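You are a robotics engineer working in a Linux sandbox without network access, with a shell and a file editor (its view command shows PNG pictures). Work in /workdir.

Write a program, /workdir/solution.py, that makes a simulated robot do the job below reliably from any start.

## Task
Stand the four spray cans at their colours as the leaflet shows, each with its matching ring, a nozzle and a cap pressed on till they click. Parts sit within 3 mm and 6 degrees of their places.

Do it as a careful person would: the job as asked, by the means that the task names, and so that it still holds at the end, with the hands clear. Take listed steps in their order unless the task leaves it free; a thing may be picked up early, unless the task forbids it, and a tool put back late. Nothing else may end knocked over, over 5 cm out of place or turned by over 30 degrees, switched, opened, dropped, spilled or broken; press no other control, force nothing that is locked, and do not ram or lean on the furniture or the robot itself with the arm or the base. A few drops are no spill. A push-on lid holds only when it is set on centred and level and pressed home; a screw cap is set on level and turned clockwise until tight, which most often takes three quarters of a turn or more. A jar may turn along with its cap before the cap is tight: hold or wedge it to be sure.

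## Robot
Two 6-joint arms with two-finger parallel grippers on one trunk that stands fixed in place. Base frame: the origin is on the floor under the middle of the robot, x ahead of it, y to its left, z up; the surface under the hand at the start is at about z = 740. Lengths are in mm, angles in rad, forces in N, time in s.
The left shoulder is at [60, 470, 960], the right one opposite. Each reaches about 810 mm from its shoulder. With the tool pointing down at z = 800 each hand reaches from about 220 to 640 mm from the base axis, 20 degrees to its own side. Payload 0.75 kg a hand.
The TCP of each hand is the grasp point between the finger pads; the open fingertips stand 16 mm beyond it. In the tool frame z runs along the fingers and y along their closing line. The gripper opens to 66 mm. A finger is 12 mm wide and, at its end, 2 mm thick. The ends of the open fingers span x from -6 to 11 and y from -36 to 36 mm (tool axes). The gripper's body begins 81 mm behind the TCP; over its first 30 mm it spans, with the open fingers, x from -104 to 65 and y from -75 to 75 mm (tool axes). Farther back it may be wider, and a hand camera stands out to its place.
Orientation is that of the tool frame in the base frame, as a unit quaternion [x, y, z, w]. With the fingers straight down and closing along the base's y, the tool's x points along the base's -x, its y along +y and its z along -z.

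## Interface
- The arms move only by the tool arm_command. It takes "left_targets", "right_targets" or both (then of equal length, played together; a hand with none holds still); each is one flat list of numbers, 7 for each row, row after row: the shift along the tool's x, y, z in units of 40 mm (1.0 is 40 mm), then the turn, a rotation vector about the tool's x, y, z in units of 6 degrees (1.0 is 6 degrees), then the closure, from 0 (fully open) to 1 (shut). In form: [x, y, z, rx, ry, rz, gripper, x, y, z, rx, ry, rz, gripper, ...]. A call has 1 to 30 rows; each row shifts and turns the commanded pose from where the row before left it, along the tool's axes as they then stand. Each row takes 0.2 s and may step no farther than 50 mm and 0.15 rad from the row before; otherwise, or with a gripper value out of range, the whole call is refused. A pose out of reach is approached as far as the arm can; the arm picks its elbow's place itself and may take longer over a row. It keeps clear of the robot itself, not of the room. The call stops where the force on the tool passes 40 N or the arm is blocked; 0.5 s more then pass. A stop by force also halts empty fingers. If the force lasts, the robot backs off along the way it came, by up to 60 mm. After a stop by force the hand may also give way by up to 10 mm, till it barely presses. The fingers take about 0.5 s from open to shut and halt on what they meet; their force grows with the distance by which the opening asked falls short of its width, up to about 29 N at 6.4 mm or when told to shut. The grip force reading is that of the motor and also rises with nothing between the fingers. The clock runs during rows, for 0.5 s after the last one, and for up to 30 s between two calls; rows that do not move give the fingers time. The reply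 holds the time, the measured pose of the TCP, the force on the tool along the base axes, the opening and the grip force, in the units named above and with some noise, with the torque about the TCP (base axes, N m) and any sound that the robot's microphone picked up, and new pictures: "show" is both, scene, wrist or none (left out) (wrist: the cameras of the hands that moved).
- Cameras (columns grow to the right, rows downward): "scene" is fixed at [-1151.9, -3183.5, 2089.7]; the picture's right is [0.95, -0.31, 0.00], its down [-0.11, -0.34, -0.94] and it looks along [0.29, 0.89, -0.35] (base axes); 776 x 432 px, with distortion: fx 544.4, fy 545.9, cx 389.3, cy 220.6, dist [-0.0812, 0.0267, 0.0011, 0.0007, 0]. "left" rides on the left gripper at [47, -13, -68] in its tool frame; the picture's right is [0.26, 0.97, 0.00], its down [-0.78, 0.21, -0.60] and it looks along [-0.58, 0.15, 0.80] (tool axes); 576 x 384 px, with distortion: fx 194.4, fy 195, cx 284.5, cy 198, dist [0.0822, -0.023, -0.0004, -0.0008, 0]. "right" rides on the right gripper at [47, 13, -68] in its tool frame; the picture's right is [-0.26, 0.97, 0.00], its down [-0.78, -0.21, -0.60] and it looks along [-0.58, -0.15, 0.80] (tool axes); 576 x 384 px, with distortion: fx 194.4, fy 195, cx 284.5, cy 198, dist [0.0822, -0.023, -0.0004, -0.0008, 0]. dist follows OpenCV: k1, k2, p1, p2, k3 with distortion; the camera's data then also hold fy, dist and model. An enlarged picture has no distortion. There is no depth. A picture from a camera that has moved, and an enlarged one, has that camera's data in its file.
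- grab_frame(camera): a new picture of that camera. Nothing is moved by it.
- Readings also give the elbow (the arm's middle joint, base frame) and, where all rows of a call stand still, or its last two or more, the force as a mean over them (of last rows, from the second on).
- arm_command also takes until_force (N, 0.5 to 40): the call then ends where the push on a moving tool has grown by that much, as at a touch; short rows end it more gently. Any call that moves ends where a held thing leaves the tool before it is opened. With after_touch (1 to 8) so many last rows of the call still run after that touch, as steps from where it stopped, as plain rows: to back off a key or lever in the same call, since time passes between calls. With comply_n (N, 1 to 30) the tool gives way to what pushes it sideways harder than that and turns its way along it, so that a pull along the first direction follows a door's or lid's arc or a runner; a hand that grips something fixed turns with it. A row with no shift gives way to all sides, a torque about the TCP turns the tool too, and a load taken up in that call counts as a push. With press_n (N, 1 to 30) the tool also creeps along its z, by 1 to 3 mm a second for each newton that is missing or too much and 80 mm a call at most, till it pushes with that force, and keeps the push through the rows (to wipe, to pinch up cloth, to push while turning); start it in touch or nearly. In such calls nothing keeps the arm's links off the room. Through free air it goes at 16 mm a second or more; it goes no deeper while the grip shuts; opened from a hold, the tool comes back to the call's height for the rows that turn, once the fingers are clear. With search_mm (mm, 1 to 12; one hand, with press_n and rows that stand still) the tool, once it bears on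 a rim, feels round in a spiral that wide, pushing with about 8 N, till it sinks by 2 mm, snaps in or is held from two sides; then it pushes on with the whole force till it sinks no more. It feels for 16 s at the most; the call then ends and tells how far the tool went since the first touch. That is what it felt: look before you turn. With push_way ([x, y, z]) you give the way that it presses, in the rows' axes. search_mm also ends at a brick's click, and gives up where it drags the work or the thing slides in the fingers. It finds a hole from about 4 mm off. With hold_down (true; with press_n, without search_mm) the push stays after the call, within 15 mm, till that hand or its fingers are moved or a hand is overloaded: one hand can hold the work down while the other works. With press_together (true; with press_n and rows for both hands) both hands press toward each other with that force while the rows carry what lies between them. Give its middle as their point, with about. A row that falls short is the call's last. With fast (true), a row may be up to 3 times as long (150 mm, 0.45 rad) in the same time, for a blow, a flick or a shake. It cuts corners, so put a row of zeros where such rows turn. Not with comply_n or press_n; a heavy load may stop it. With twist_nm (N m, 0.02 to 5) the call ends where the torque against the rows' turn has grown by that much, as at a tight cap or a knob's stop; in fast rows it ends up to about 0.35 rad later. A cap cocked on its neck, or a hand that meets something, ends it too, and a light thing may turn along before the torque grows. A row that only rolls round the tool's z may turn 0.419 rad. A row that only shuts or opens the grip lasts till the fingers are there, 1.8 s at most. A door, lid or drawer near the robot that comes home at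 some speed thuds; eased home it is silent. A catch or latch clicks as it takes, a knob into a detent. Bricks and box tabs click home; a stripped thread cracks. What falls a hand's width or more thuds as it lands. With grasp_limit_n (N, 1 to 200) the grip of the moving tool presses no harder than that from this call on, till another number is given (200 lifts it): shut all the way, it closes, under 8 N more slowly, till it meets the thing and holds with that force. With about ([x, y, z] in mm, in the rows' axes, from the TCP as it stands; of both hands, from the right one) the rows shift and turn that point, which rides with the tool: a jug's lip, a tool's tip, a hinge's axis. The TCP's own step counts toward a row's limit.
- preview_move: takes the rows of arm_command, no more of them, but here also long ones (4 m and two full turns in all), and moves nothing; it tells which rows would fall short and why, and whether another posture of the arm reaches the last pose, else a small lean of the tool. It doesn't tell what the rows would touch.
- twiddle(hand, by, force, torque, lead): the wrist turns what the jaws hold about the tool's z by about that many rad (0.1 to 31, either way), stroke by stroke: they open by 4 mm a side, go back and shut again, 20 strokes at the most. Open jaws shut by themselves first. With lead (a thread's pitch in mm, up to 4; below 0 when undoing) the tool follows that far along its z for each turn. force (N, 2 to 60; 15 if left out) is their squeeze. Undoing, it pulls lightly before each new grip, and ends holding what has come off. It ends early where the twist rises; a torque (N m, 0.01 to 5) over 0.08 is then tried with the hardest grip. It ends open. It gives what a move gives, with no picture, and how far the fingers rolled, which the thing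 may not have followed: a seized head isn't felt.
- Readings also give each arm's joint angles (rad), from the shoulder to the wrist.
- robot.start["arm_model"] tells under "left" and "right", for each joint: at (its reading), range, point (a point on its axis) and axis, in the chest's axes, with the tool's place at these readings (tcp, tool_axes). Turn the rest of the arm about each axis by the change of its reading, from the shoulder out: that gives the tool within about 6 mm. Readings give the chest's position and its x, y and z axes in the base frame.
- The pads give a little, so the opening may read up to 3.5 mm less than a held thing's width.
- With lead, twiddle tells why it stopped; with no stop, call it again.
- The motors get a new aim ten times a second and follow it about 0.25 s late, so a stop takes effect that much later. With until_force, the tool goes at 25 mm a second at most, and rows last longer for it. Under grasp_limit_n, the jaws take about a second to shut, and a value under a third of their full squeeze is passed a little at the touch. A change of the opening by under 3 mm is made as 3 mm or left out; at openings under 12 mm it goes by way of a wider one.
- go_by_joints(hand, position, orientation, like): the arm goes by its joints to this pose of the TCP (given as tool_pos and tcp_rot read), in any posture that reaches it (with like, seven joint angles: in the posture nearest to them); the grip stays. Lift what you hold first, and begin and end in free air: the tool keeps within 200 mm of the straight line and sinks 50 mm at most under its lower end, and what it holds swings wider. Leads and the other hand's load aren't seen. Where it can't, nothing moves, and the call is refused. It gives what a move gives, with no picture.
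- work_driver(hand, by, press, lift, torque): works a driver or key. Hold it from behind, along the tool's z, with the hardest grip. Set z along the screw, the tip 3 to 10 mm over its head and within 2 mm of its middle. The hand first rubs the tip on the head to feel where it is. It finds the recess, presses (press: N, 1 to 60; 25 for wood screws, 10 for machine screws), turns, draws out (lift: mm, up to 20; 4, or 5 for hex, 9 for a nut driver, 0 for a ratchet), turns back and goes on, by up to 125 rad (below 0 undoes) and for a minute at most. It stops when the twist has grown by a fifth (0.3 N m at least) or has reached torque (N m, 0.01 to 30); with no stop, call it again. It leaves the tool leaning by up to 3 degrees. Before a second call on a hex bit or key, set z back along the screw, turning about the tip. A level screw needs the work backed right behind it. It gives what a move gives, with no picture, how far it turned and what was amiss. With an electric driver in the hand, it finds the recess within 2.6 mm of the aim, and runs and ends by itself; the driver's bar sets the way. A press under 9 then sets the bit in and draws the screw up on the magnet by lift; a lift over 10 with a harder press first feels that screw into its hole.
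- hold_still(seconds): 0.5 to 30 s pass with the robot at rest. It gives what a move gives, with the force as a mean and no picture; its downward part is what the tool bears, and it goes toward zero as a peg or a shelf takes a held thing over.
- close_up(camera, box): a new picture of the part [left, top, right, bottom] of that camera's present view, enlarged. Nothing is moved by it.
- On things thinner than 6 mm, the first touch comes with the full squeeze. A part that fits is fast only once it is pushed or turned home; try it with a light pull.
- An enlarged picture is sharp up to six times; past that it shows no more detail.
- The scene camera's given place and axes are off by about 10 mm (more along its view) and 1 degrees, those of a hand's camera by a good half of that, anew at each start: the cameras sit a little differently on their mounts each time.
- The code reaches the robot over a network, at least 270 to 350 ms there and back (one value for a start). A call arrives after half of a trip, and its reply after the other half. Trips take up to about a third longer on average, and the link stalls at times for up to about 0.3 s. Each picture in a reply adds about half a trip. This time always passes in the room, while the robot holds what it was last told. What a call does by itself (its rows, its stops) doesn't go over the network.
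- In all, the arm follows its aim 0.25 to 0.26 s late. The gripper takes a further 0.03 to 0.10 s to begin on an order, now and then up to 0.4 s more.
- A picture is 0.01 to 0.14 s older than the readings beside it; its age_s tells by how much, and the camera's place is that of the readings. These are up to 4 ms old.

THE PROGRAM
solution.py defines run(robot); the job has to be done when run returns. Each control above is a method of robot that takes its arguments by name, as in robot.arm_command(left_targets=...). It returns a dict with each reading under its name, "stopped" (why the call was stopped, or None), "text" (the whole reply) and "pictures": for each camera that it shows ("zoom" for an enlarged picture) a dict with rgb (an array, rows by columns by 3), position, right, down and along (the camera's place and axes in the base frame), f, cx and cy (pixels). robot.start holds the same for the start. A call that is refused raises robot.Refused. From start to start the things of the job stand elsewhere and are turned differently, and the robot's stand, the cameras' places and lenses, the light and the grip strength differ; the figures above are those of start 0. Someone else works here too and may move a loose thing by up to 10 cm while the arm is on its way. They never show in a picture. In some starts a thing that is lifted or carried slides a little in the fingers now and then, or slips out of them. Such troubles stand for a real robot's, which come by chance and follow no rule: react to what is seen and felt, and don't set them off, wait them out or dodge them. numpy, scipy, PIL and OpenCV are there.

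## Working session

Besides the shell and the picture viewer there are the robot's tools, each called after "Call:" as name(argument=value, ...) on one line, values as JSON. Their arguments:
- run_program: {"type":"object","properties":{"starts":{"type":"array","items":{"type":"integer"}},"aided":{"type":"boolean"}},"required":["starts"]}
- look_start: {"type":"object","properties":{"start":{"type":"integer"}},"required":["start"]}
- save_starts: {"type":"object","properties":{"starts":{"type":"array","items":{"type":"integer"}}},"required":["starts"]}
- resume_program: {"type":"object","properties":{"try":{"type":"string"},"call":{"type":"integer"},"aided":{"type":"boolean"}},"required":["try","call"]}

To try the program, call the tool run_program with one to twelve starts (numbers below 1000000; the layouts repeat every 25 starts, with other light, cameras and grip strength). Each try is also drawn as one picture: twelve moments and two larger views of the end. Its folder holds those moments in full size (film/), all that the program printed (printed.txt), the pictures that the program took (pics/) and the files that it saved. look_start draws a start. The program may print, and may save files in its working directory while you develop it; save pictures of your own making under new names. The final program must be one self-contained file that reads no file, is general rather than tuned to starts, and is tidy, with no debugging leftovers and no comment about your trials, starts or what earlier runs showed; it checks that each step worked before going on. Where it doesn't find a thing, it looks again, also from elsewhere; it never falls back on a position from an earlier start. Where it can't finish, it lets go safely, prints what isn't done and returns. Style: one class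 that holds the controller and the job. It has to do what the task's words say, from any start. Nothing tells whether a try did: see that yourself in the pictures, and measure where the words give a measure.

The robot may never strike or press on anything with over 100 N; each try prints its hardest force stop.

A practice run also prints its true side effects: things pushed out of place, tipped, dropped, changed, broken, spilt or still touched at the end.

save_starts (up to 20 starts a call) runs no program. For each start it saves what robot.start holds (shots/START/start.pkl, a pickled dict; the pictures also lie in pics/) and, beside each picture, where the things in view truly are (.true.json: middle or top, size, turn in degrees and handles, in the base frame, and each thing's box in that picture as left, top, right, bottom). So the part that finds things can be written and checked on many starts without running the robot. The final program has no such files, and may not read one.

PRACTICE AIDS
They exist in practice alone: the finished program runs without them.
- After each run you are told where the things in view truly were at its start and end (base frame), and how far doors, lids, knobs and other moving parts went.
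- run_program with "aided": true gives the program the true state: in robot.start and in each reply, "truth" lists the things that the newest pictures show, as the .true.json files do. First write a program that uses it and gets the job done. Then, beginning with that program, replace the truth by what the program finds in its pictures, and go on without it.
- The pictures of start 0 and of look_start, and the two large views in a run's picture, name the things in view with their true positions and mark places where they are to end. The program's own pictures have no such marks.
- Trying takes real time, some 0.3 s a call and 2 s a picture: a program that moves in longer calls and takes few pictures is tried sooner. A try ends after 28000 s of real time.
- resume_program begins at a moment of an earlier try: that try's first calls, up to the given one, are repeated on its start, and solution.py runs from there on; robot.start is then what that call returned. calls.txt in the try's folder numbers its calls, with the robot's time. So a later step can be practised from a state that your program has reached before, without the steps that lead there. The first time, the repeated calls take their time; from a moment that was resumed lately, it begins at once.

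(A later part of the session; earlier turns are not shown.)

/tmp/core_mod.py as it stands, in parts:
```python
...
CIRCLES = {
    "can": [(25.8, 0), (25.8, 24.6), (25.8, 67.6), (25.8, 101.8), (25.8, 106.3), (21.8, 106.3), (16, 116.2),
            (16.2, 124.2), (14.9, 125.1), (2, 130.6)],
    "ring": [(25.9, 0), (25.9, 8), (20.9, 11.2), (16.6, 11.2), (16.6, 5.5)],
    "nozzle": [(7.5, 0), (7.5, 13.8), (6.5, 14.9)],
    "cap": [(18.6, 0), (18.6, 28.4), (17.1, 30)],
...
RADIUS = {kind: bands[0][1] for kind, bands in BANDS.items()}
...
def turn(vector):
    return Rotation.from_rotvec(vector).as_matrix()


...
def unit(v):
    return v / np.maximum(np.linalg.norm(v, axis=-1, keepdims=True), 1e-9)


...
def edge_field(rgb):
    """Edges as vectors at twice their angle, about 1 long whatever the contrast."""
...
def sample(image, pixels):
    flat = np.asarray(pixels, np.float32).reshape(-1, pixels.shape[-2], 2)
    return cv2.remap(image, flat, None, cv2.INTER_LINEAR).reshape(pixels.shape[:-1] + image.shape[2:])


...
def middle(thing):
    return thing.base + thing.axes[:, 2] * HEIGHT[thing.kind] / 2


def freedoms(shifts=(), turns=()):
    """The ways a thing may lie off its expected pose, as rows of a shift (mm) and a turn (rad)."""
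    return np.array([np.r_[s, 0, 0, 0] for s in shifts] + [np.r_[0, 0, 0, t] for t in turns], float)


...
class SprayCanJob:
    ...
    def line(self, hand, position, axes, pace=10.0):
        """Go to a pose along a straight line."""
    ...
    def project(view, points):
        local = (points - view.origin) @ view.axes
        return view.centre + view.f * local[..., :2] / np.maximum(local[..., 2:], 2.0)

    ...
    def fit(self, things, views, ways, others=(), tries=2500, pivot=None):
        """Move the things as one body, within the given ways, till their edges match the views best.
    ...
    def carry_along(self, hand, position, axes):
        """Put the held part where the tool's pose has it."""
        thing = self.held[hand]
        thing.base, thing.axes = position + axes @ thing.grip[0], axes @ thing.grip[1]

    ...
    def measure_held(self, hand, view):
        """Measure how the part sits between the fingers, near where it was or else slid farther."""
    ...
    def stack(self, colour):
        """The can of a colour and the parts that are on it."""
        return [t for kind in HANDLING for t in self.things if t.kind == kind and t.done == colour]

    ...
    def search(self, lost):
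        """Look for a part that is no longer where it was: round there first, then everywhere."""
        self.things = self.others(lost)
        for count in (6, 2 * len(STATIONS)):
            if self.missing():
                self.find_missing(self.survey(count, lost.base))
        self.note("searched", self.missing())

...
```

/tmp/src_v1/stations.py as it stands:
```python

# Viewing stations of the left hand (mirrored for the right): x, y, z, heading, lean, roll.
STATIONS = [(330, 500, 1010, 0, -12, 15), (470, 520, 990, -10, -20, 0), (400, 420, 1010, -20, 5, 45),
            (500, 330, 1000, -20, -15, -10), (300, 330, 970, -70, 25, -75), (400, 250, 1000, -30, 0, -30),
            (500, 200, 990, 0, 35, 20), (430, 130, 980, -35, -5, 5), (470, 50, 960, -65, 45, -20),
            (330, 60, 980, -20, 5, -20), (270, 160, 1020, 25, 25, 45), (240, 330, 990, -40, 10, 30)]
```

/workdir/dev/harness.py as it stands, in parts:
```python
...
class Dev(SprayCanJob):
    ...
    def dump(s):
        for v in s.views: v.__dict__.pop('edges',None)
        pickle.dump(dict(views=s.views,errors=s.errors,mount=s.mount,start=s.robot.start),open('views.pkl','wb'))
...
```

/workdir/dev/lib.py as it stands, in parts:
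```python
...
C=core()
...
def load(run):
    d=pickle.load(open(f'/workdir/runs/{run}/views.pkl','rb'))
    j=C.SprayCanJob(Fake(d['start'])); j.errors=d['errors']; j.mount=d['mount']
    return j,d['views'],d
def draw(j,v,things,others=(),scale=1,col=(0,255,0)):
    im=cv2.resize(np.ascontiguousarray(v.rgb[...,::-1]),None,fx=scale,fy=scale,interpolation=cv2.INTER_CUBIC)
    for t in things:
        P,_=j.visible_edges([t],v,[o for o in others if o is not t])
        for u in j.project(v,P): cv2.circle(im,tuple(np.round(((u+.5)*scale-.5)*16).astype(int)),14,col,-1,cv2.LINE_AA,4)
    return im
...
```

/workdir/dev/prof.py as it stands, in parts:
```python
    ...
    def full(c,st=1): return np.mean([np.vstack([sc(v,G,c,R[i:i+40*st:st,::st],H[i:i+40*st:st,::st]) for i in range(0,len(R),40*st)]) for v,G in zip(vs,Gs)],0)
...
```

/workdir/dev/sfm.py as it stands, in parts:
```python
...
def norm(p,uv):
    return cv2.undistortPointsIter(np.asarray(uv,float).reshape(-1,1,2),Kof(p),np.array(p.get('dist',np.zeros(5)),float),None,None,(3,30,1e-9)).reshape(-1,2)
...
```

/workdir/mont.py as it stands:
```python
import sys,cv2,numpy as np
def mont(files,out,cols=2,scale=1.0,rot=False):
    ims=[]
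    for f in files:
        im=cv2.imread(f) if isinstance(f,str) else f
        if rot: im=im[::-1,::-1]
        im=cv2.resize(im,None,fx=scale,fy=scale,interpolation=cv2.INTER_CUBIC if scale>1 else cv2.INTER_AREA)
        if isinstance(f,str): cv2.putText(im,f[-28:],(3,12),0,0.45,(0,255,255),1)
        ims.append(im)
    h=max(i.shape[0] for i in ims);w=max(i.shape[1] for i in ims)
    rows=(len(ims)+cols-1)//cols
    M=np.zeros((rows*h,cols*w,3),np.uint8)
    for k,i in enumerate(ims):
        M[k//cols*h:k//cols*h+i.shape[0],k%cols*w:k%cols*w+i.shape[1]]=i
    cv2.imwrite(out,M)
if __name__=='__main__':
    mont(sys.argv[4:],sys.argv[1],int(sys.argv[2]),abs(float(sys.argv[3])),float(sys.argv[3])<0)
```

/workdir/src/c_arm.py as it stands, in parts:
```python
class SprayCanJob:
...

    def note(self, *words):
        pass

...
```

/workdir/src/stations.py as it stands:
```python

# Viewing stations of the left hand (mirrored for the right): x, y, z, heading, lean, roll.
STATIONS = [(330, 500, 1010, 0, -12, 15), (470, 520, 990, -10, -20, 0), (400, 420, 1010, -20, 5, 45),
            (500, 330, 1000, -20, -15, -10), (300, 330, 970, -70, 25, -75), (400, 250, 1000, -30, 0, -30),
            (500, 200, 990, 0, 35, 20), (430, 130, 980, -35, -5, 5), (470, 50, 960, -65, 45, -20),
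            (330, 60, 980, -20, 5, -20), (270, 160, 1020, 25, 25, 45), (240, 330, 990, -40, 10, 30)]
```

View /tmp/m.png

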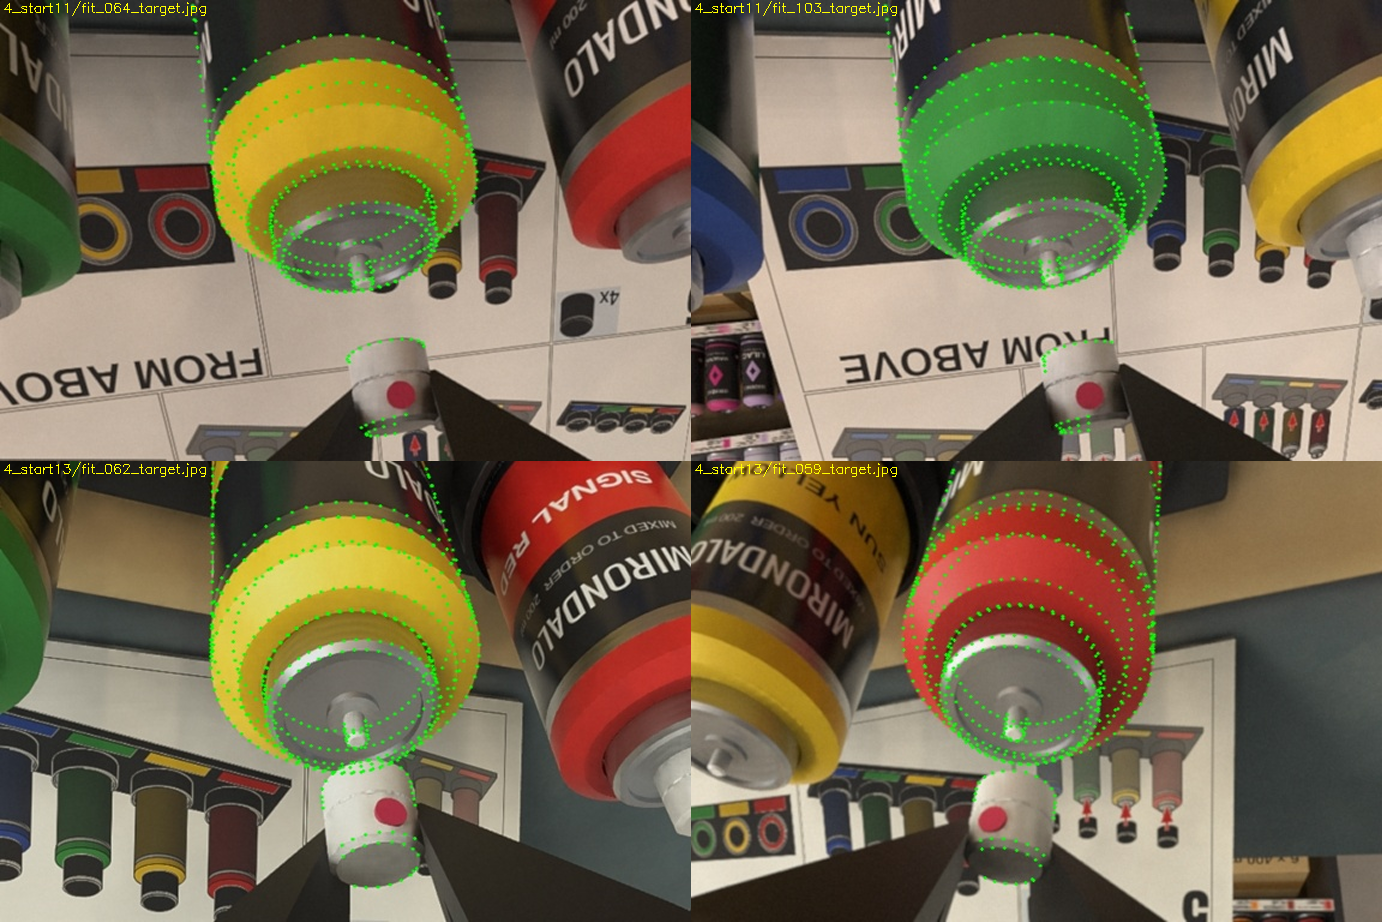

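```bash
cd /workdir && cat > dev/t10.py <<'E'
from lib import *
ims=[]
F=C.FINGER
segs=[(0,1),(1,4),(3,5),(0,6),(1,3)]
for run in ('014_start11','014_start13','013_start7'):
    j,V,d=load(run)
    for h in C.HANDS:
        vs=[v for v in V[:24] if v.hand==h]; v=vs[0]
        m=np.mean([x.rgb for x in vs],0).astype(np.float32)
        m=(255*(m/255)**.6).astype(np.uint8)[...,::-1]
        S=3; im=cv2.resize(np.ascontiguousarray(m),None,fx=S,fy=S,interpolation=cv2.INTER_CUBIC)
        for side in (1,-1):
            P=(F+[0,v.width/2,0])*[1,side,1]
            for a,b in segs:
                for u in j.project(v,v.tcp+np.linspace(P[a],P[b],14)@v.tool.T): cv2.circle(im,tuple(np.round(((u+.5)*S-.5)*16).astype(int)),20,(0,255,0),-1,cv2.LINE_AA,4)
        ims.append(im[170*S:370*S,100*S:470*S]); print(run,h,v.width,np.degrees(j.errors[h][:6]),j.errors[h][6:9],np.degrees(j.errors[h][9:]))
mont(ims,'/tmp/m.png',2,0.62)
E
cd dev; python3 t10.py; cat fitf.py | head -40
```

```text
014_start11 left 65.9 [ 1.23  0.1  -0.17 -2.84 -1.81 -0.  ] [ 8.61  0.29 -0.52] [-0.19 -0.56 -0.03]
014_start11 right 65.9 [-0.62  0.25 -0.05  1.65 -2.33 -3.29] [5.41 1.63 8.43] [ 0.    0.47 -0.26]
014_start13 left 66.0 [ 0.79  0.06  0.14 -2.    0.49 -1.23] [-1.41  3.86  2.22] [ 0.04 -0.36 -0.15]
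014_start13 right 66.0 [-0.01  0.2  -0.04  0.44 -0.45  1.71] [ 8.02 -2.45 -4.83] [-0.12 -0.39  0.22]
013_start7 left 65.9 [ 1.15  0.13  0.5  -0.3   3.55  1.73] [-2.98 -0.68  7.61] [ 0.39 -0.3   0.12]
013_start7 right 65.9 [ 0.15  0.26 -0.19  2.65 -0.68 -2.27] [-3.22  5.36  0.26] [-0.02 -0.11 -0.27]
import sys,pickle; sys.path.insert(0,'/workdir/dev')
from fitm import *
def getdata(r):
    st,log=pickle.load(open(f'runs/{r}/log.pkl','rb'))
    D=[];state={}
    for n,k,o,cmd in log:
        meas={h:ik(h,np.array(o[h+'_tool_pos']),Rot.from_quat(o[h+'_tcp_rot']).as_matrix()) for h in SH}
        if n=='go_by_joints':
            h=k['hand']; c=(np.array(k['position']),Rot.from_quat(k['orientation']).as_matrix()); cur=h
        elif n=='hold_still':
            D.append(dict(q0=q,cs=[ik(cur,*c)],T=o['time_s']-t,q1=meas[cur],g=grav(cur,q),h=cur))
        else:
            rows=np.array(k[cur+'_targets']).reshape(-1,7); cs=[ik(cur,*c)]
            for rw in rows:
                c=(c[0]+c[1]@rw[:3]*40,c[1]@Rot.from_rotvec(rw[3:6]*np.radians(6)).as_matrix()); cs.append(ik(cur,*c))
            D.append(dict(q0=q,cs=cs,T=o['time_s']-t,q1=meas[cur],g=grav(cur,q),h=cur))
        q=meas[cur];t=o['time_s']
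    return D
NS=120
def prep(D,j,delay):
    A=[];dt=[]
    for d in D:
        n=len(d['cs'])-1; t=np.linspace(0,d['T'],NS); t0=d['T']-.5-.2*n-delay*0
        A.append(np.interp(t-t0-delay,np.arange(n+1)*.2,[c[j] for c in d['cs']])); dt.append(t[1])
    return np.array(A),np.array(dt)
def sim(D,j,x):
    de,t1,t2,s,delay=x
    A,dt=prep(D,j,delay); q=np.array([d['q0'][j] for d in D]); g=np.array([d['g'][j] for d in D])
    de=np.radians(de)
    for i in range(NS):
        e=A[:,i]+s*.01*g-q; ec=np.clip(e,-de,de); q=q+ec*(1-np.exp(-dt/t1))+(e-ec)*(1-np.exp(-dt/t2))
    return np.degrees(q-[d['q1'][j] for d in D])
if __name__=='__main__':
  for r in sys.argv[1:]:
    D=getdata(r); print(r,len(D),np.median([d['T']-.2*(len(d['cs'])-1) for d in D]))
    for j in range(6):
        s=least_squares(lambda x:sim(D,j,x),[.5,5,.2,0.1,.1],bounds=([0,.1,.02,-9,0],[3,100,2,9,.5]),loss='soft_l1',f_scale=.1,diff_step=1e-3)
        print(j,'delta,t1,t2,sag,delay',np.round(s.x,3),'rms',s.fun.std().round(3),'g',np.ptp([d['g'][j] for d in D]).round(2),np.mean([d['g'][j] for d in D]).round(2))
```

View /tmp/m.png

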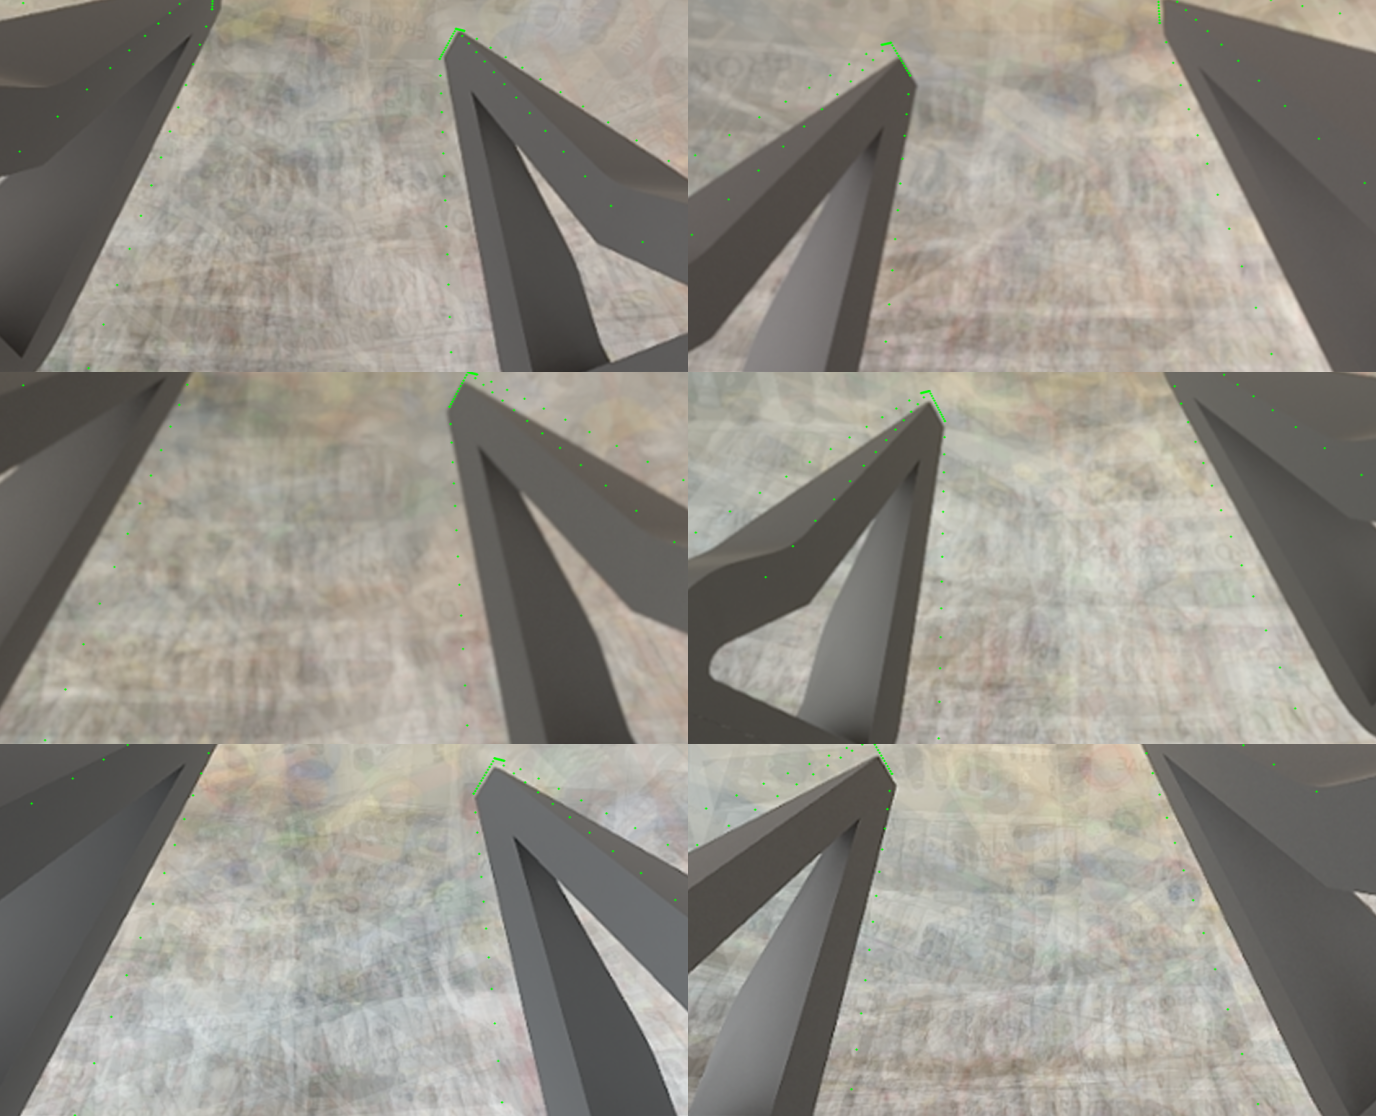

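```bash
cd /workdir && cat > dev/t11.py <<'E'
from lib import *
from scipy.optimize import minimize
D=[]
for run in sorted(glob.glob('/workdir/runs/01[34]_*')):
    j,V,d=load(os.path.basename(run))
    for h in C.HANDS:
        vs=[v for v in V[:24] if v.hand==h]; v=vs[0]
        m=np.mean([x.rgb for x in vs],0).astype(np.float32)
        D.append(dict(run=run[-11:],h=h,m=m,e=C.edge_field(m),o=(v.origin-v.tcp)@v.tool,A=v.tool.T@v.axes,f=v.f,c=v.centre,w=v.width,err=j.errors[h]))
pickle.dump(D,open('/tmp/fing.pkl','wb'))
d=D[0]; S=4
im=cv2.resize((255*(d['m']/255)**.6).astype(np.uint8)[...,::-1],None,fx=S,fy=S,interpolation=cv2.INTER_CUBIC)
# rectify the far finger's inner face
for k in (0,3):
  d=D[k]; out=[]
  for side in (1,-1):
    X,Z=np.meshgrid(np.arange(-30,35,.125),np.arange(22,-50,-.125))
    P=np.dstack([X,np.full(X.shape,side*33.),Z]); L=(P-d['o'])@d['A']; px=d['c']+d['f']*L[...,:2]/L[...,2:]
    r=np.ascontiguousarray((255*(C.sample(d['m'],px)/255)**.6).astype(np.uint8)[...,::-1])
    for x in range(-30,35,10): cv2.line(r,((x+30)*8,0),((x+30)*8,999),(0,200,0) if x else (0,0,255),1)
    for z in range(20,-50,-10): cv2.line(r,(0,(22-z)*8),(999,(22-z)*8),(0,200,0) if z else (0,0,255),1)
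    out.append(r)
  if k==0: O=out
mont(O+out,'/tmp/m.png',4,0.7)
E
cd dev; python3 t11.py
```

```text
(no output)
```

View /tmp/m.png

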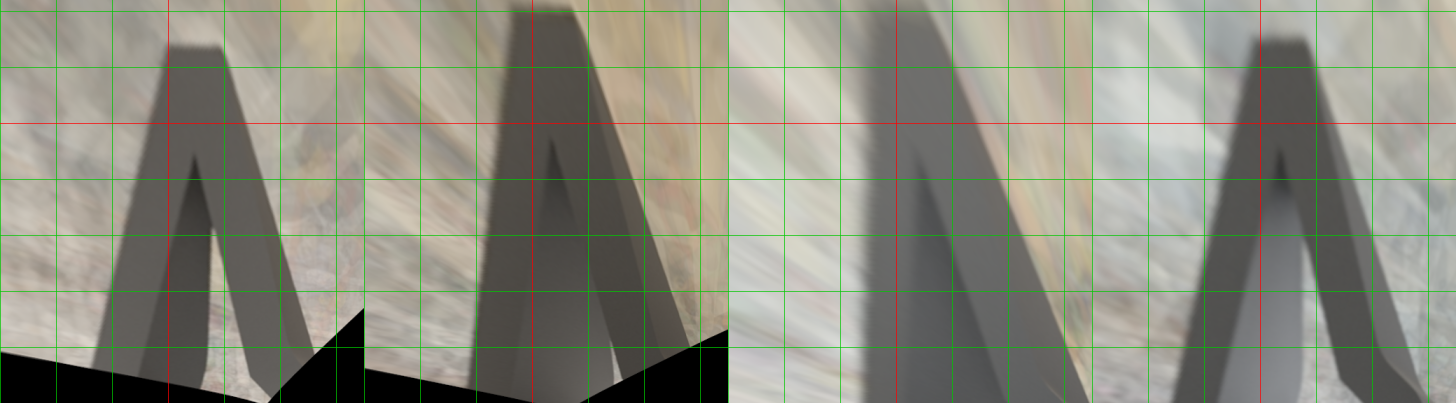

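```bash
cd /workdir && cat > dev/t12.py <<'E'
from lib import *
from scipy.optimize import least_squares
from scipy.ndimage import map_coordinates
D=pickle.load(open('/tmp/fing.pkl','rb'))
# model: points (x,y,z): A tip back, B tip front, C back at z=-30, Dd hole apex, E hole back z=-30, F hole front z=-35, G outer tip, H outer front z=-30
M=np.array([[-.5,0.5,15],[10,.5,15],[-10.5,1,-30],[4.5,1,-5],[-2,1,-30],[12,1,-35],[10,2.5,15],[20,16,-30]],float)
SEG=[(0,1),(0,2),(3,4),(3,5),(6,7)]
def pts(M,d,off,n=12):
    P=[];T=[]
    for side in (1,-1):
        Q=(M+[0,33,0])*[1,side,1]
        far=side*d['o'][1]<0
        for k,(a,b) in enumerate(SEG):
            t=np.linspace(.12,.88,n if k else 4)[:,None]; P.append(Q[a]+t*(Q[b]-Q[a])); T.append(np.tile(C.unit(Q[b]-Q[a]),(len(t),1)))
    P=np.vstack(P);T=np.vstack(T); c=np.array([5,0,12])
    R=C.turn(off[3:]); P=(P-c)@R.T+c+off[:3]
    def pr(P): L=(P-d['o'])@d['A']; return d['c']+d['f']*L[:,:2]/L[:,2:]
    u=pr(P); t=C.unit(pr(P+.1*T)-u); return u,np.c_[-t[:,1],t[:,0]]
def score(M,d,off,e):
    u,n=pts(M,d,off); a=np.c_[n[:,0]**2-n[:,1]**2,2*n[:,0]*n[:,1]]
    return (C.sample(e,u)*a).sum(1).mean()
from scipy.optimize import minimize
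offs=np.zeros((len(D),6))
rng=np.random.default_rng(0)
for i,d in enumerate(D):
    e=cv2.GaussianBlur(d['e'],(0,0),2)
    G=rng.uniform(-5,5,(300,3)); offs[i,:3]=G[np.argmax([score(M,d,np.r_[g,0,0,0],e) for g in G])]
for it,(R,sc) in enumerate([(6,3),(5,2),(4,1),(3,.5),(2,.3),(2,.3)]):
    obs=[]
    for d,o in zip(D,offs):
        u,n=pts(M,d,o); s=np.arange(-R,R+.01,.1); q=u[:,None]+s[:,None]*n[:,None]
        a=np.c_[n[:,0]**2-n[:,1]**2,2*n[:,0]*n[:,1]]
        v=np.stack([map_coordinates(d['e'][...,c],[q[...,1],q[...,0]],order=3) for c in (0,1)],-1); v=(v*a[:,None]).sum(-1)
        k=v.argmax(1); obs.append((q[np.arange(len(k)),k],(v.max(1)>.4)&(k>0)&(k<len(s)-1)))
    M0=M.copy(); zw=np.ones_like(M)*.1; zw[[2,4,5,7],2]=30
    def res(x):
        M=x[:24].reshape(8,3); O=x[24:].reshape(-1,6); r=[]
        for d,o,(q,w) in zip(D,O,obs):
            u,n=pts(M,d,o); e=((q-u)*n).sum(1)*w; r.append(e/np.sqrt(1+np.abs(e)/sc))
        return np.r_[np.concatenate(r),((M-M0)*zw).ravel(),O[:,:3].mean(0)*100,O[:,3:].ravel()*100]
    s=least_squares(res,np.r_[M.ravel(),offs.ravel()],max_nfev=4); M=s.x[:24].reshape(8,3); offs=s.x[24:].reshape(-1,6)
    print(it,np.mean([o[1].mean() for o in obs]).round(2),np.std(s.fun).round(3))
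print(M)
for d,o in zip(D,offs): print(d['run'],d['h'],o[:3],np.degrees(o[3:]),round(score(M,d,o,d['e']),2))
pickle.dump((M,offs),open('/tmp/fm.pkl','wb'))
E
cd dev; time python3 t12.py; cd ..; for s in 11 13; do grep -E "PLAN|\] held" runs/014_start$s/log.txt | awk '/PLAN/{h=$7} /held/{gsub(/[][]/," "); printf "%s%s:%s,%s,%s ", substr(h,1,1),substr($4,1,3),$7,$8,$9}'; echo; done
```

```text
0 0.95 0.466
1 0.94 0.27
2 0.91 0.202
3 0.91 0.176
4 0.89 0.136
5 0.89 0.138
[[-23.99  14.91  54.27]
 [  4.76  15.01  55.14]
 [-54.14  23.12 -30.  ]
 [-18.82  17.61  29.19]
 [-39.99  23.31 -30.  ]
 [ -6.44  24.21 -35.  ]
 [ -2.04  35.02  15.45]
 [  7.06  54.54 -30.  ]]
/013_start2 left [ 3.56  7.12 -5.25] [-0.04  0.11  0.36] 0.8
/013_start2 right [ 1.53 -7.76 -2.04] [-0.    0.14 -0.04] 0.93
013_start34 left [1.75 6.13 4.43] [-0.06 -0.2  -0.08] 0.77
013_start34 right [-2.24 -8.67  1.55] [-0.01  0.01  0.04] 0.81
/013_start7 left [ 1.76  7.79 -2.99] [0.03 0.02 0.23] 0.97
/013_start7 right [-0.85 -8.52 -0.8 ] [0.01 0.1  0.06] 1.01
/013_start8 left [ 0.97  8.33 -1.95] [-0.13 -0.2   0.11] 0.86
/013_start8 right [-2.34 -3.65 -0.88] [-0.03  0.21 -0.53] 0.94
/014_start1 left [-1.43  6.8   2.01] [-0.04 -0.15  0.19] 0.9
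/014_start1 right [-0.68 -7.97  1.13] [ 0.12 -0.03 -0.47] 0.97
014_start10 left [0.06 5.49 0.56] [-0.   -0.13  0.11] 0.95
014_start10 right [ 0.7  -7.65  1.12] [ 0.18  0.03 -0.27] 1.0
014_start11 left [-2.29  7.94  2.66] [-0.01 -0.2  -0.16] 0.93
014_start11 right [-4.49 -5.64 -4.76] [-0.02 -0.02 -0.07] 0.83
014_start13 left [ 0.31  4.01 -0.87] [ 0.06 -0.07 -0.31] 0.8
014_start13 right [-4.06 -6.01  2.19] [ 0.06  0.1  -0.52] 0.9
014_start14 left [ 2.55  2.22 -1.4 ] [ 0.08  0.12 -0.12] 0.96
014_start14 right [-1.86 -4.68 -0.29] [-0.04  0.07  0.79] 0.96
/014_start3 left [-0.33  7.79  2.41] [-0.12 -0.1   0.49] 0.92
/014_start3 right [ 3.05 -7.69 -2.  ] [ 0.07  0.12 -0.28] 0.93
/014_start5 left [ 3.51  9.36 -2.26] [ 0.15  0.13 -0.21] 0.86
/014_start5 right [ 0.16 -6.21 -2.1 ] [ 0.02  0.08 -0.24] 0.96
/014_start6 left [-2.04  8.15  2.8 ] [-0.1  -0.3  -0.19] 0.84
/014_start6 right [ 2.68 -6.64  6.72] [-0.07  0.16 -0.56] 0.97
lcan:-0.76,2.25,2.63 lcan:0.4,2.16,1.47 lcan:-0.22,1.39,1.4 rcan:-0.53,0.8,0.31 lcan:-0.32,1.63,1.03 rcan:-0.62,0.66,0.04 rrin:-1.12,1.06,-1.13 lrin:-0.89,2.06,0.32 rrin:-1.46,0.49,-2.49 rrin:-1.48,0.87,-1.95 rnoz:-3.24,0.33,0.07 rnoz:-1.89,0.37,-0.38 lnoz:-0.2,2.02,0.87 rnoz:-3.81,0.61,1.33 rcap:-4.49,0.21,-0.04 rcap:-0.64,0.4,-2.02 lcap:-0.89,1.88,-0.16 
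lcan:0.55,-0.36,-0.21 lcan:1.34,-0.15,0.13 rcan:-1.91,-1.54,1.42 lcan:0.72,0.19,0.11 rcan:-1.57,-1.22,1.08 lcan:0.53,-0.35,-0.28 rcan:-1.17,-1.32,0.62 rrin:-0.78,-1.16,0.33 rrin:-1.29,-1.13,-0.14 rrin:-1.49,-1.25,-0.19 rrin:-1.,-1.1,-1.23 lnoz:-0.31,0.05,-0.14 rnoz:-0.59,-1.4,-0.43 rnoz:-2.94,-1.36,1.63 rnoz:-1.27,-1.65,1.02 rnoz:-1.82,-1.35,0.03 rnoz:14.78,-3.18,3.45 rnoz:-2.96,-2.53,1.45 rnoz:-2.46,0.34,9.73 rnoz:14.43,3.23,-4.44 rnoz:7.87,0.3,-15.58 rnoz:12.2,2.07,-11.94 rnoz:-2.03,-1.41,1.65 rcap:-1.49,-0.93,0.7 rcap:-1.87,-1.44,-0.13 rcap:-1.77,-0.93,-0.93 
real	0m30.159s
user	0m32.357s
sys	0m0.208s
```

```bash
cd /workdir && sed -i 's/O\[:,:3\].mean(0)\*100/O[0::2,:3].mean(0)*30,O[1::2,:3].mean(0)*30/; s/zw\[\[2,4,5,7\],2\]=30/zw[[2,4,5,7],2]=30; zw[6,2]=30/' dev/t12.py && cd dev && python3 t12.py
```

```text
0 0.95 0.539
1 0.97 0.401
2 0.97 0.338
3 0.93 0.297
4 0.95 0.262
5 0.96 0.263
[[ -0.55  -1.22  10.06]
 [ -4.47  -0.04   3.59]
 [-14.53   2.55 -30.  ]
 [  4.21   0.12  -3.92]
 [ -5.47   2.8  -30.  ]
 [ 10.23   3.34 -35.  ]
 [  9.8   -1.25  14.99]
 [ 18.61  18.95 -30.  ]]
/013_start2 left [-0.2   0.63 -0.26] [ 0.05 -0.42  0.29] 0.89
/013_start2 right [-0.97 -0.87 -0.02] [ 0.13  0.53 -0.13] 1.04
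013_start34 left [ 0.24  0.62 -0.06] [ 0.26 -0.77 -0.08] 0.82
013_start34 right [-0.02 -0.18 -0.84] [ 0.09  0.62 -0.24] 0.81
/013_start7 left [-0.    0.36  0.33] [ 0.04 -0.48  0.06] 1.0
/013_start7 right [-1.9   0.28 -0.76] [ 0.18  0.62 -0.1 ] 1.06
/013_start8 left [-0.26  0.02 -0.1 ] [-0.04 -0.71  0.03] 0.92
/013_start8 right [-0.93  1.09 -0.74] [ 0.15  0.71 -0.59] 1.02
/014_start1 left [-0.12 -0.11 -0.08] [ 0.12 -0.73 -0.03] 0.9
/014_start1 right [ 1.04 -0.14  0.47] [ 0.27  0.57 -0.58] 1.01
014_start10 left [-0.69  0.02 -0.86] [ 0.12 -0.63  0.05] 0.97
014_start10 right [1.17 0.72 1.07] [ 0.31  0.55 -0.4 ] 1.02
014_start11 left [1.07 1.04 1.53] [ 0.12 -0.72 -0.31] 0.96
014_start11 right [-0.95  1.13 -0.7 ] [ 0.09  0.57 -0.33] 0.9
014_start13 left [-0.76 -0.59 -0.32] [ 0.29 -0.61 -0.31] 0.83
014_start13 right [ 0.61 -0.98 -0.75] [ 0.23  0.69 -0.65] 0.91
014_start14 left [ 1.05 -1.15  0.36] [ 0.25 -0.33 -0.14] 1.0
014_start14 right [ 0.47 -0.67 -0.78] [0.09 0.67 0.29] 0.97
/014_start3 left [-0.4  -0.51 -0.24] [ 0.04 -0.69  0.15] 0.91
/014_start3 right [-0.15 -0.53  1.39] [ 0.24  0.53 -0.34] 1.06
/014_start5 left [0.86 0.16 0.71] [ 0.25 -0.44 -0.26] 0.91
/014_start5 right [-0.66 -0.09 -0.31] [ 0.16  0.56 -0.32] 1.03
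/014_start6 left [ 0.35  0.38 -0.89] [ 0.09 -0.86 -0.29] 0.87
/014_start6 right [1.16 1.05 1.87] [ 0.1   0.71 -0.56] 1.02
```

```bash
cd /workdir && cat > dev/t13.py <<'E'
from lib import *
import re
S=[]
for run in sorted(glob.glob('/workdir/runs/01[34]_*')):
    run=os.path.basename(run); j,V,d=load(run)
    lines=open(f'/workdir/runs/{run}/log.txt').read().split('\n')
    for k,l in enumerate(lines):
        m=re.search(r'\] held (\w+) .* v(\d+)',l); m2=re.search(r'\] locate nozzle (0\.[5-9]).* v(\d+)',l)
        if m and 'target' in lines[k+1] and float(lines[k+1].split()[3])>.3 or m2:
            v=V[int((m or m2).group(2))]; v.run=run; v.kind=m.group(1) if m else 'rest'; S.append(v)
pickle.dump(S,open('/tmp/held.pkl','wb')); print(len(S)); print([t for t in S[5].truth if 'ring' in t['name']][:1])
E
cat > dev/t14.py <<'E'
from lib import *
from scipy.optimize import minimize
S=[v for v in pickle.load(open('/tmp/held.pkl','rb')) if v.kind=='rest']
j,_,_=load('014_start1')
ims=[];R=[]
for v in S:
    t=min([t for t in v.things if t.kind=='nozzle'],key=lambda t:np.linalg.norm(j.project(v,C.middle(t)[None])-[288,192]))
    m=j.fit([t],[v],C.freedoms(np.diag([6,6,5])))
    if m<.65: continue
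    # unwrap the side
    az=np.arctan2(*(v.origin-t.base)[1::-1]); a,z=np.meshgrid(az+np.radians(np.arange(-60,60,.5)),np.arange(16,-1,-.05))
    P=t.base+np.dstack([7.5*np.cos(a),7.5*np.sin(a),z]); im=C.sample(v.rgb,j.project(v,P))
    g=im.astype(float).mean(2); prof=np.median(g,1); k=np.argmin((prof-cv2.GaussianBlur(prof[:,None],(0,0),10)[:,0])[100:260])+100
    R.append(z[k,0])
    if len(ims)<6 and len(R)%9==1: ims+= [draw(j,v,[t])]
print(np.sort(R).round(2))
mont(ims,'/tmp/m.png',3,0.8)
E
cd dev; python3 t13.py; python3 t14.py
```

```text
229
[{'name': 'red colour ring', 'centre': [522.0, -72.0, 870.0], 'size': [52.0, 52.0, 11.0], 'yaw': -103.0, 'tilt': 0, 'foot_top_z': [864.0, 875.0]}]
[5.4  5.45 5.55 5.55 5.6  5.65 5.65 5.65 5.65 5.7  5.7  5.7  5.7  5.7  5.7  5.7  5.75 5.75 5.75 5.75 5.8  5.8  5.8  5.8  5.8  5.85 5.85 5.85 5.85 5.9  5.9  5.9  5.9  5.9  5.9  5.9  5.95 5.95 6.45 6.5  6.5  6.5  6.5
 6.5  6.5  6.5  6.55 6.55 6.55 6.6  6.6  6.6  6.65 6.7  6.7  6.7  6.7  6.7  6.75 6.75 6.8  6.9  6.95 6.95 7.   7.   7.05 7.05 7.1  7.1  7.15 7.15 7.3  7.35 7.55 7.55 7.75 7.8  8.6  9.05 9.8 ]
```

View /tmp/m.png

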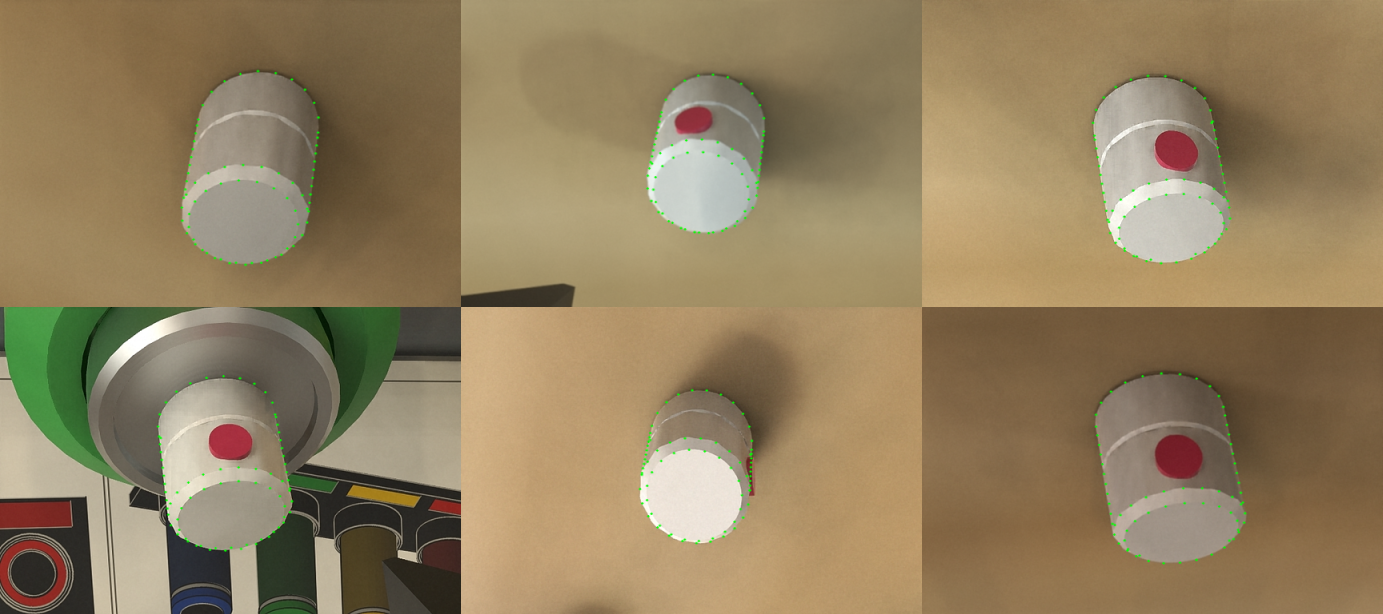

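```bash
cd /workdir && cat > dev/t15.py <<'E'
from lib import *
from types import SimpleNamespace as NS
A=[v for v in pickle.load(open('/tmp/held.pkl','rb')) if v.kind!='rest']
j,_,_=load('014_start1')
def evaluate(kind,tag,wfix=None,show=False):
    E=[];ims=[]
    for v0 in A:
        if v0.kind!=kind: continue
        v=NS(**v0.__dict__); th=[NS(**t.__dict__) for t in v.things]
        t=min([t for t in th if t.kind==kind],key=lambda t:np.linalg.norm(t.base-v.tcp))
        can=min([t for t in th if t.kind=='can'],key=lambda c:np.linalg.norm((c.base-t.base)[:2]))
        stack=[x for x in th if x.done==can.done]
        if wfix: v.width=2*C.RADIUS[kind]+wfix
        j.held[v.hand]=t
        if not j.measure_held(v.hand,v): continue
        m=j.fit(stack,[v],C.freedoms(np.diag([6,6,4])),stack+[t])
        tc=[np.array(x['centre']) for x in v.truth if x['name']==can.colour+' spray can']
        tn=[np.array(x['centre']) for x in v.truth if kind in x['name'].split()[-1]]
        if not tc or not tn: continue
        tn=min(tn,key=lambda p:np.linalg.norm(p-C.middle(t)))
        e=(C.middle(t)-can.base-[0,0,65.3])-(tn-tc[0])
        if np.abs(e).max()>8: continue
        d=C.unit((t.base-v.origin)*[1,1,0]); lean=np.degrees(np.arccos(-v.tool[2,2]))
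        E.append([e@d,e@np.cross(C.UP,d),e[2],lean])
        if show and abs(e@d)>1.2: print(v.run,v.n,np.array(E[-1])); ims.append(draw(j,v,[t]))
    E=np.array(E); hi=E[:,3]>35
    print(kind,tag,len(E),'mean',E[:,:3].mean(0),'sd',E[:,:3].std(0),'max',np.abs(E[:,:3]).max(0),'| hi',E[hi,0].mean().round(2),E[hi,0].std().round(2))
    if ims: mont(ims[:6],'/tmp/m.png',3,.8)
if __name__=='__main__':
  for k in ('nozzle','ring','cap'): evaluate(k,'old')
  F=np.array([[0,0,15.5],[10,0,15.5],[0,2,15.5],[10,2,15.5],[22,3,-45],[22,25,-45],[-17,3,-45],[-17,24,-45],[24,27,-64],[-24,3,-75]],float)
  C.FINGER_FACES=C.ConvexHull(F).equations
  for k in ('nozzle','ring','cap'): evaluate(k,'finger',2)
  C.CIRCLES['nozzle']+=[(7.5,5.9),(7.5,6.4)]
  evaluate('nozzle','groove',2)
  o=C.outline; C.outline=lambda t,e,step=2: o(t,e,.8 if t.kind=='nozzle' else 2)
  evaluate('nozzle','fine',2,True)
E
cd dev; python3 t15.py
```

```text
Traceback (most recent call last):
  File "/workdir/dev/t15.py", line 30, in <module>
    for k in ('nozzle','ring','cap'): evaluate(k,'old')
                                      ~~~~~~~~^^^^^^^^^
  File "/workdir/dev/t15.py", line 15, in evaluate
    if not j.measure_held(v.hand,v): continue
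           ~~~~~~~~~~~~~~^^^^^^^^^^
  File "/tmp/core_mod.py", line 927, in measure_held
    self.note("held", thing.kind, options[0][0], options[1][0], (seen.base - thing.base) @ view.tool, seen.axes[:, 2], view=view, things=[seen])
    ~~~~~~~~~^^^^^^^^^^^^^^^^^^^^^^^^^^^^^^^^^^^^^^^^^^^^^^^^^^^^^^^^^^^^^^^^^^^^^^^^^^^^^^^^^^^^^^^^^^^^^^^^^^^^^^^^^^^^^^^^^^^^^^^^^^^^^^^^^^^
TypeError: SprayCanJob.note() got an unexpected keyword argument 'view'
```

```bash
cd /workdir && sed -i 's/def note(self, \*words):/def note(self, *words, **more):/' src/c_arm.py && cd dev && python3 t15.py
```

```text
nozzle old 44 mean [ 0.47  0.04 -0.51] sd [0.99 0.44 0.56] max [3.   1.04 1.77] | hi 0.59 1.28
ring old 49 mean [ 0.26  0.09 -0.45] sd [0.57 0.42 0.36] max [2.04 1.13 1.5 ] | hi 0.27 0.71
cap old 36 mean [ 0.43 -0.07 -0.48] sd [0.65 0.4  0.6 ] max [1.55 0.86 1.66] | hi 0.51 0.69
nozzle finger 44 mean [ 0.41  0.05 -0.48] sd [0.89 0.48 0.55] max [2.66 1.14 2.23] | hi 0.52 1.03
ring finger 49 mean [ 0.28  0.09 -0.45] sd [0.57 0.42 0.36] max [2.04 1.15 1.52] | hi 0.28 0.72
cap finger 36 mean [ 0.31 -0.1  -0.43] sd [0.62 0.43 0.58] max [1.55 0.91 1.67] | hi 0.38 0.68
nozzle groove 44 mean [ 0.44  0.06 -0.5 ] sd [0.89 0.48 0.61] max [2.42 1.1  2.97] | hi 0.58 1.0
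013_start7 59 [ 1.59 -0.07 -0.94 50.39]
013_start8 58 [ 1.4   1.07 -0.4  43.74]
014_start1 55 [ 1.28  0.23 -0.23 43.68]
014_start11 64 [ 1.62 -0.27 -0.28 44.19]
014_start11 97 [ 2.44  0.2  -0.55 43.94]
014_start11 103 [ 1.97 -0.53 -0.71 43.77]
014_start13 81 [ 1.91  0.11 -0.83 32.09]
014_start14 161 [-1.22  0.14  0.42 44.36]
014_start6 61 [ 1.76  0.25 -2.85 15.13]
nozzle fine 44 mean [ 0.44  0.05 -0.5 ] sd [0.88 0.47 0.59] max [2.44 1.07 2.85] | hi 0.57 1.01
```

View /tmp/m.png

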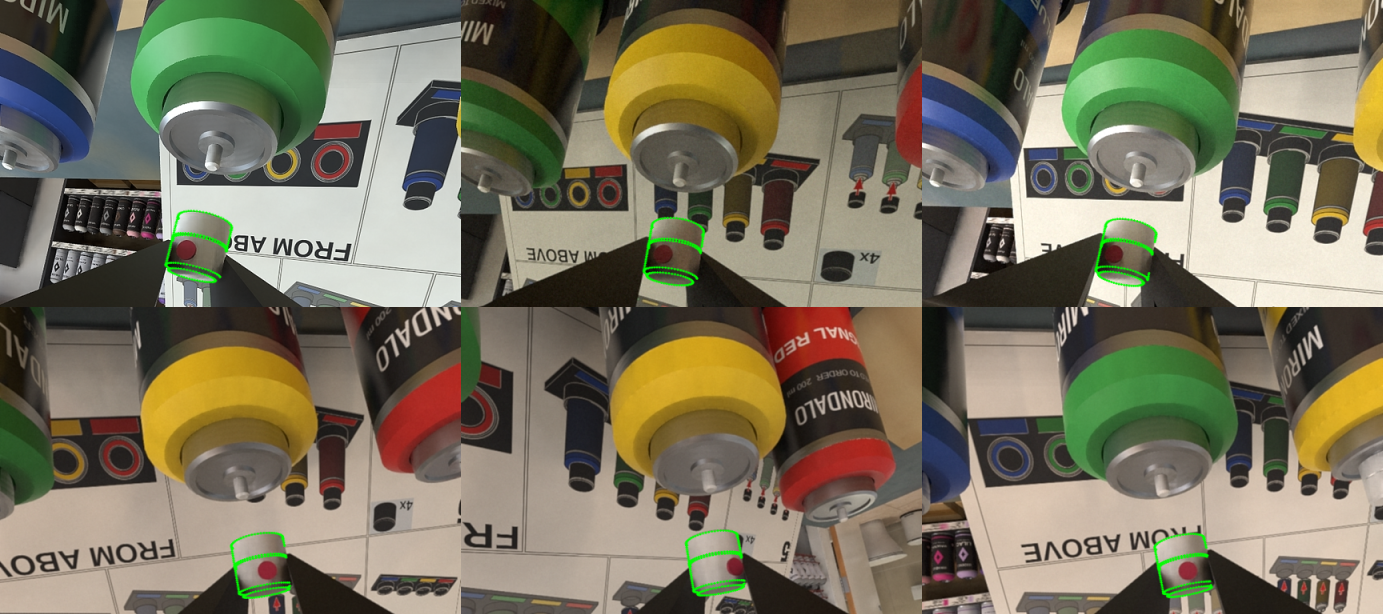

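```bash
cd /workdir && cat > dev/t16.py <<'E'
from t15 import *
def prior(h,v): j.carry_along(h,v.tcp,v.tool); return True
j.measure_held=prior
for k in ('nozzle','ring','cap'): evaluate(k,'prior')
E
cd dev; python3 t16.py
```

```text
nozzle prior 46 mean [-0.83 -0.3  -0.74] sd [1.36 1.07 1.46] max [5.65 2.18 6.02] | hi -0.79 1.31
ring prior 49 mean [-0.16 -0.27 -1.48] sd [1.26 0.98 1.13] max [5.54 2.07 4.5 ] | hi -0.19 1.47
cap prior 36 mean [-0.63 -0.02 -1.23] sd [0.94 0.99 1.02] max [2.97 2.17 3.88] | hi -0.64 0.95
```

```bash
cd /workdir && cat > dev/t17.py <<'E'
from lib import *
import re
for run in sorted(glob.glob('/workdir/runs/01[1-4]_*')):
    run=os.path.basename(run)
    try: j,V,d=load(run)
    except Exception as e: continue
    known={}; out=[]
    plans=[(int(l.split()[0][1:]),l.split()[3],np.array(re.findall(r'\[([-\d\. ]+)\]',l)[0].split(),float)) for l in open(f'/workdir/runs/{run}/log.txt') if 'PLAN' in l]
    for v in V:
        for t in v.truth:
            n=t['name']; p=np.array(t['centre'])
            if p[2]>820 or 'leaflet' in n: continue
            L=known.setdefault(n,[])
            if not any(np.linalg.norm(p-q)<4 for q in L):
                if v.n>=24 and v.width>30 and not any(getattr(x,'grip',None) is not None and np.linalg.norm(C.middle(x)[:2]-p[:2])<25 for x in v.things):
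                    pl=[x for x in plans if x[0]<=v.call][-1]
                    near=min(L,key=lambda q:np.linalg.norm(p-q)) if L else p
                    out.append('%s c%d %s d%.0f (plan %s %.0f)'%(n.split()[0][:3]+'-'+n.split()[-1],v.call,p.astype(int),np.linalg.norm(p-near),pl[1],np.linalg.norm(pl[2][:2]-near[:2])))
                L.append(p)
    print(run,'|',' ; '.join(out[:5]))
E
cd dev; python3 t17.py | cut -c1-420
```

```text
Traceback (most recent call last):
  File "/workdir/dev/t17.py", line 8, in <module>
    plans=[(int(l.split()[0][1:]),l.split()[3],np.array(re.findall(r'\[([-\d\. ]+)\]',l)[0].split(),float)) for l in open(f'/workdir/runs/{run}/log.txt') if 'PLAN' in l]
            ~~~^^^^^^^^^^^^^^^^^^
ValueError: invalid literal for int() with base 10: 'LAN'
```

```bash
cd /workdir/dev; sed -i "s/01\[1-4\]_/01[3-4]_/" t17.py; python3 t17.py | cut -c1-420
```

```text
013_start2 | 
013_start34 | 
013_start7 | 
013_start8 | bla-cap c154 [ 556 -394  763] d89 (plan can 438)
014_start1 | bla-cap c119 [ 545 -282  763] d80 (plan can 224) ; cus-board c119 [420  50 744] d0 (plan can 208)
014_start10 | can-stand c87 [595 -41 764] d8 (plan can 247) ; bla-cap c155 [ 595 -391  763] d76 (plan can 421) ; cus-board c155 [521 -46 744] d0 (plan can 108) ; res-board c155 [535 -30 513] d0 (plan can 97) ; whi-disc c155 [ 485 -295  523] d0 (plan can 355)
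014_start11 | cus-board c151 [420 -50 744] d0 (plan can 208) ; lab-feeder c190 [ 486 -460  542] d0 (plan can 609) ; gre-ring c279 [ 311 -213  754] d55 (plan ring 10) ; whi-nozzle c381 [496 -86 766] d180 (plan nozzle 77)
014_start13 | bla-cap c124 [ 554 -402  763] d95 (plan can 541) ; cus-board c124 [427 -96 744] d0 (plan can 217) ; res-board c124 [435 -80 513] d0 (plan can 209) ; val-seat c150 [340  -5 526] d0 (plan can 309) ; val-guard c150 [ 340 -155  530] d0 (plan can 431)
014_start14 | bla-cap c98 [ 522 -368  755] d101 (plan can 757) ; blu-can c125 [434  78 774] d225 (plan can 3) ; whi-nozzle c125 [383  45 758] d31 (plan can 172) ; blu-ring c125 [491 127 754] d31 (plan can 251) ; cus-board c133 [518  56 744] d0 (plan can 229)
014_start3 | can-stand c87 [578 -56 764] d13 (plan can 284) ; bla-cap c156 [ 647 -377  763] d76 (plan can 478) ; cus-board c156 [517 -48 744] d0 (plan can 173) ; web-board c172 [525 410 509] d0 (plan can 96) ; val-guard c181 [ 440 -105  530] d0 (plan can 430)
014_start5 | bla-cap c180 [ 523 -331  763] d82 (plan can 646) ; cus-board c180 [471 -46 744] d0 (plan can 292) ; val-guard c180 [ 390 -105  530] d0 (plan can 351) ; res-board c180 [485 -30 513] d0 (plan can 279)
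014_start6 | blu-can c123 [ 390 -186  774] d163 (plan can 4) ; bla-cap c123 [ 403 -280  763] d9 (plan can 224) ; bla-cap c123 [ 408 -244  763] d27 (plan can 224)
```

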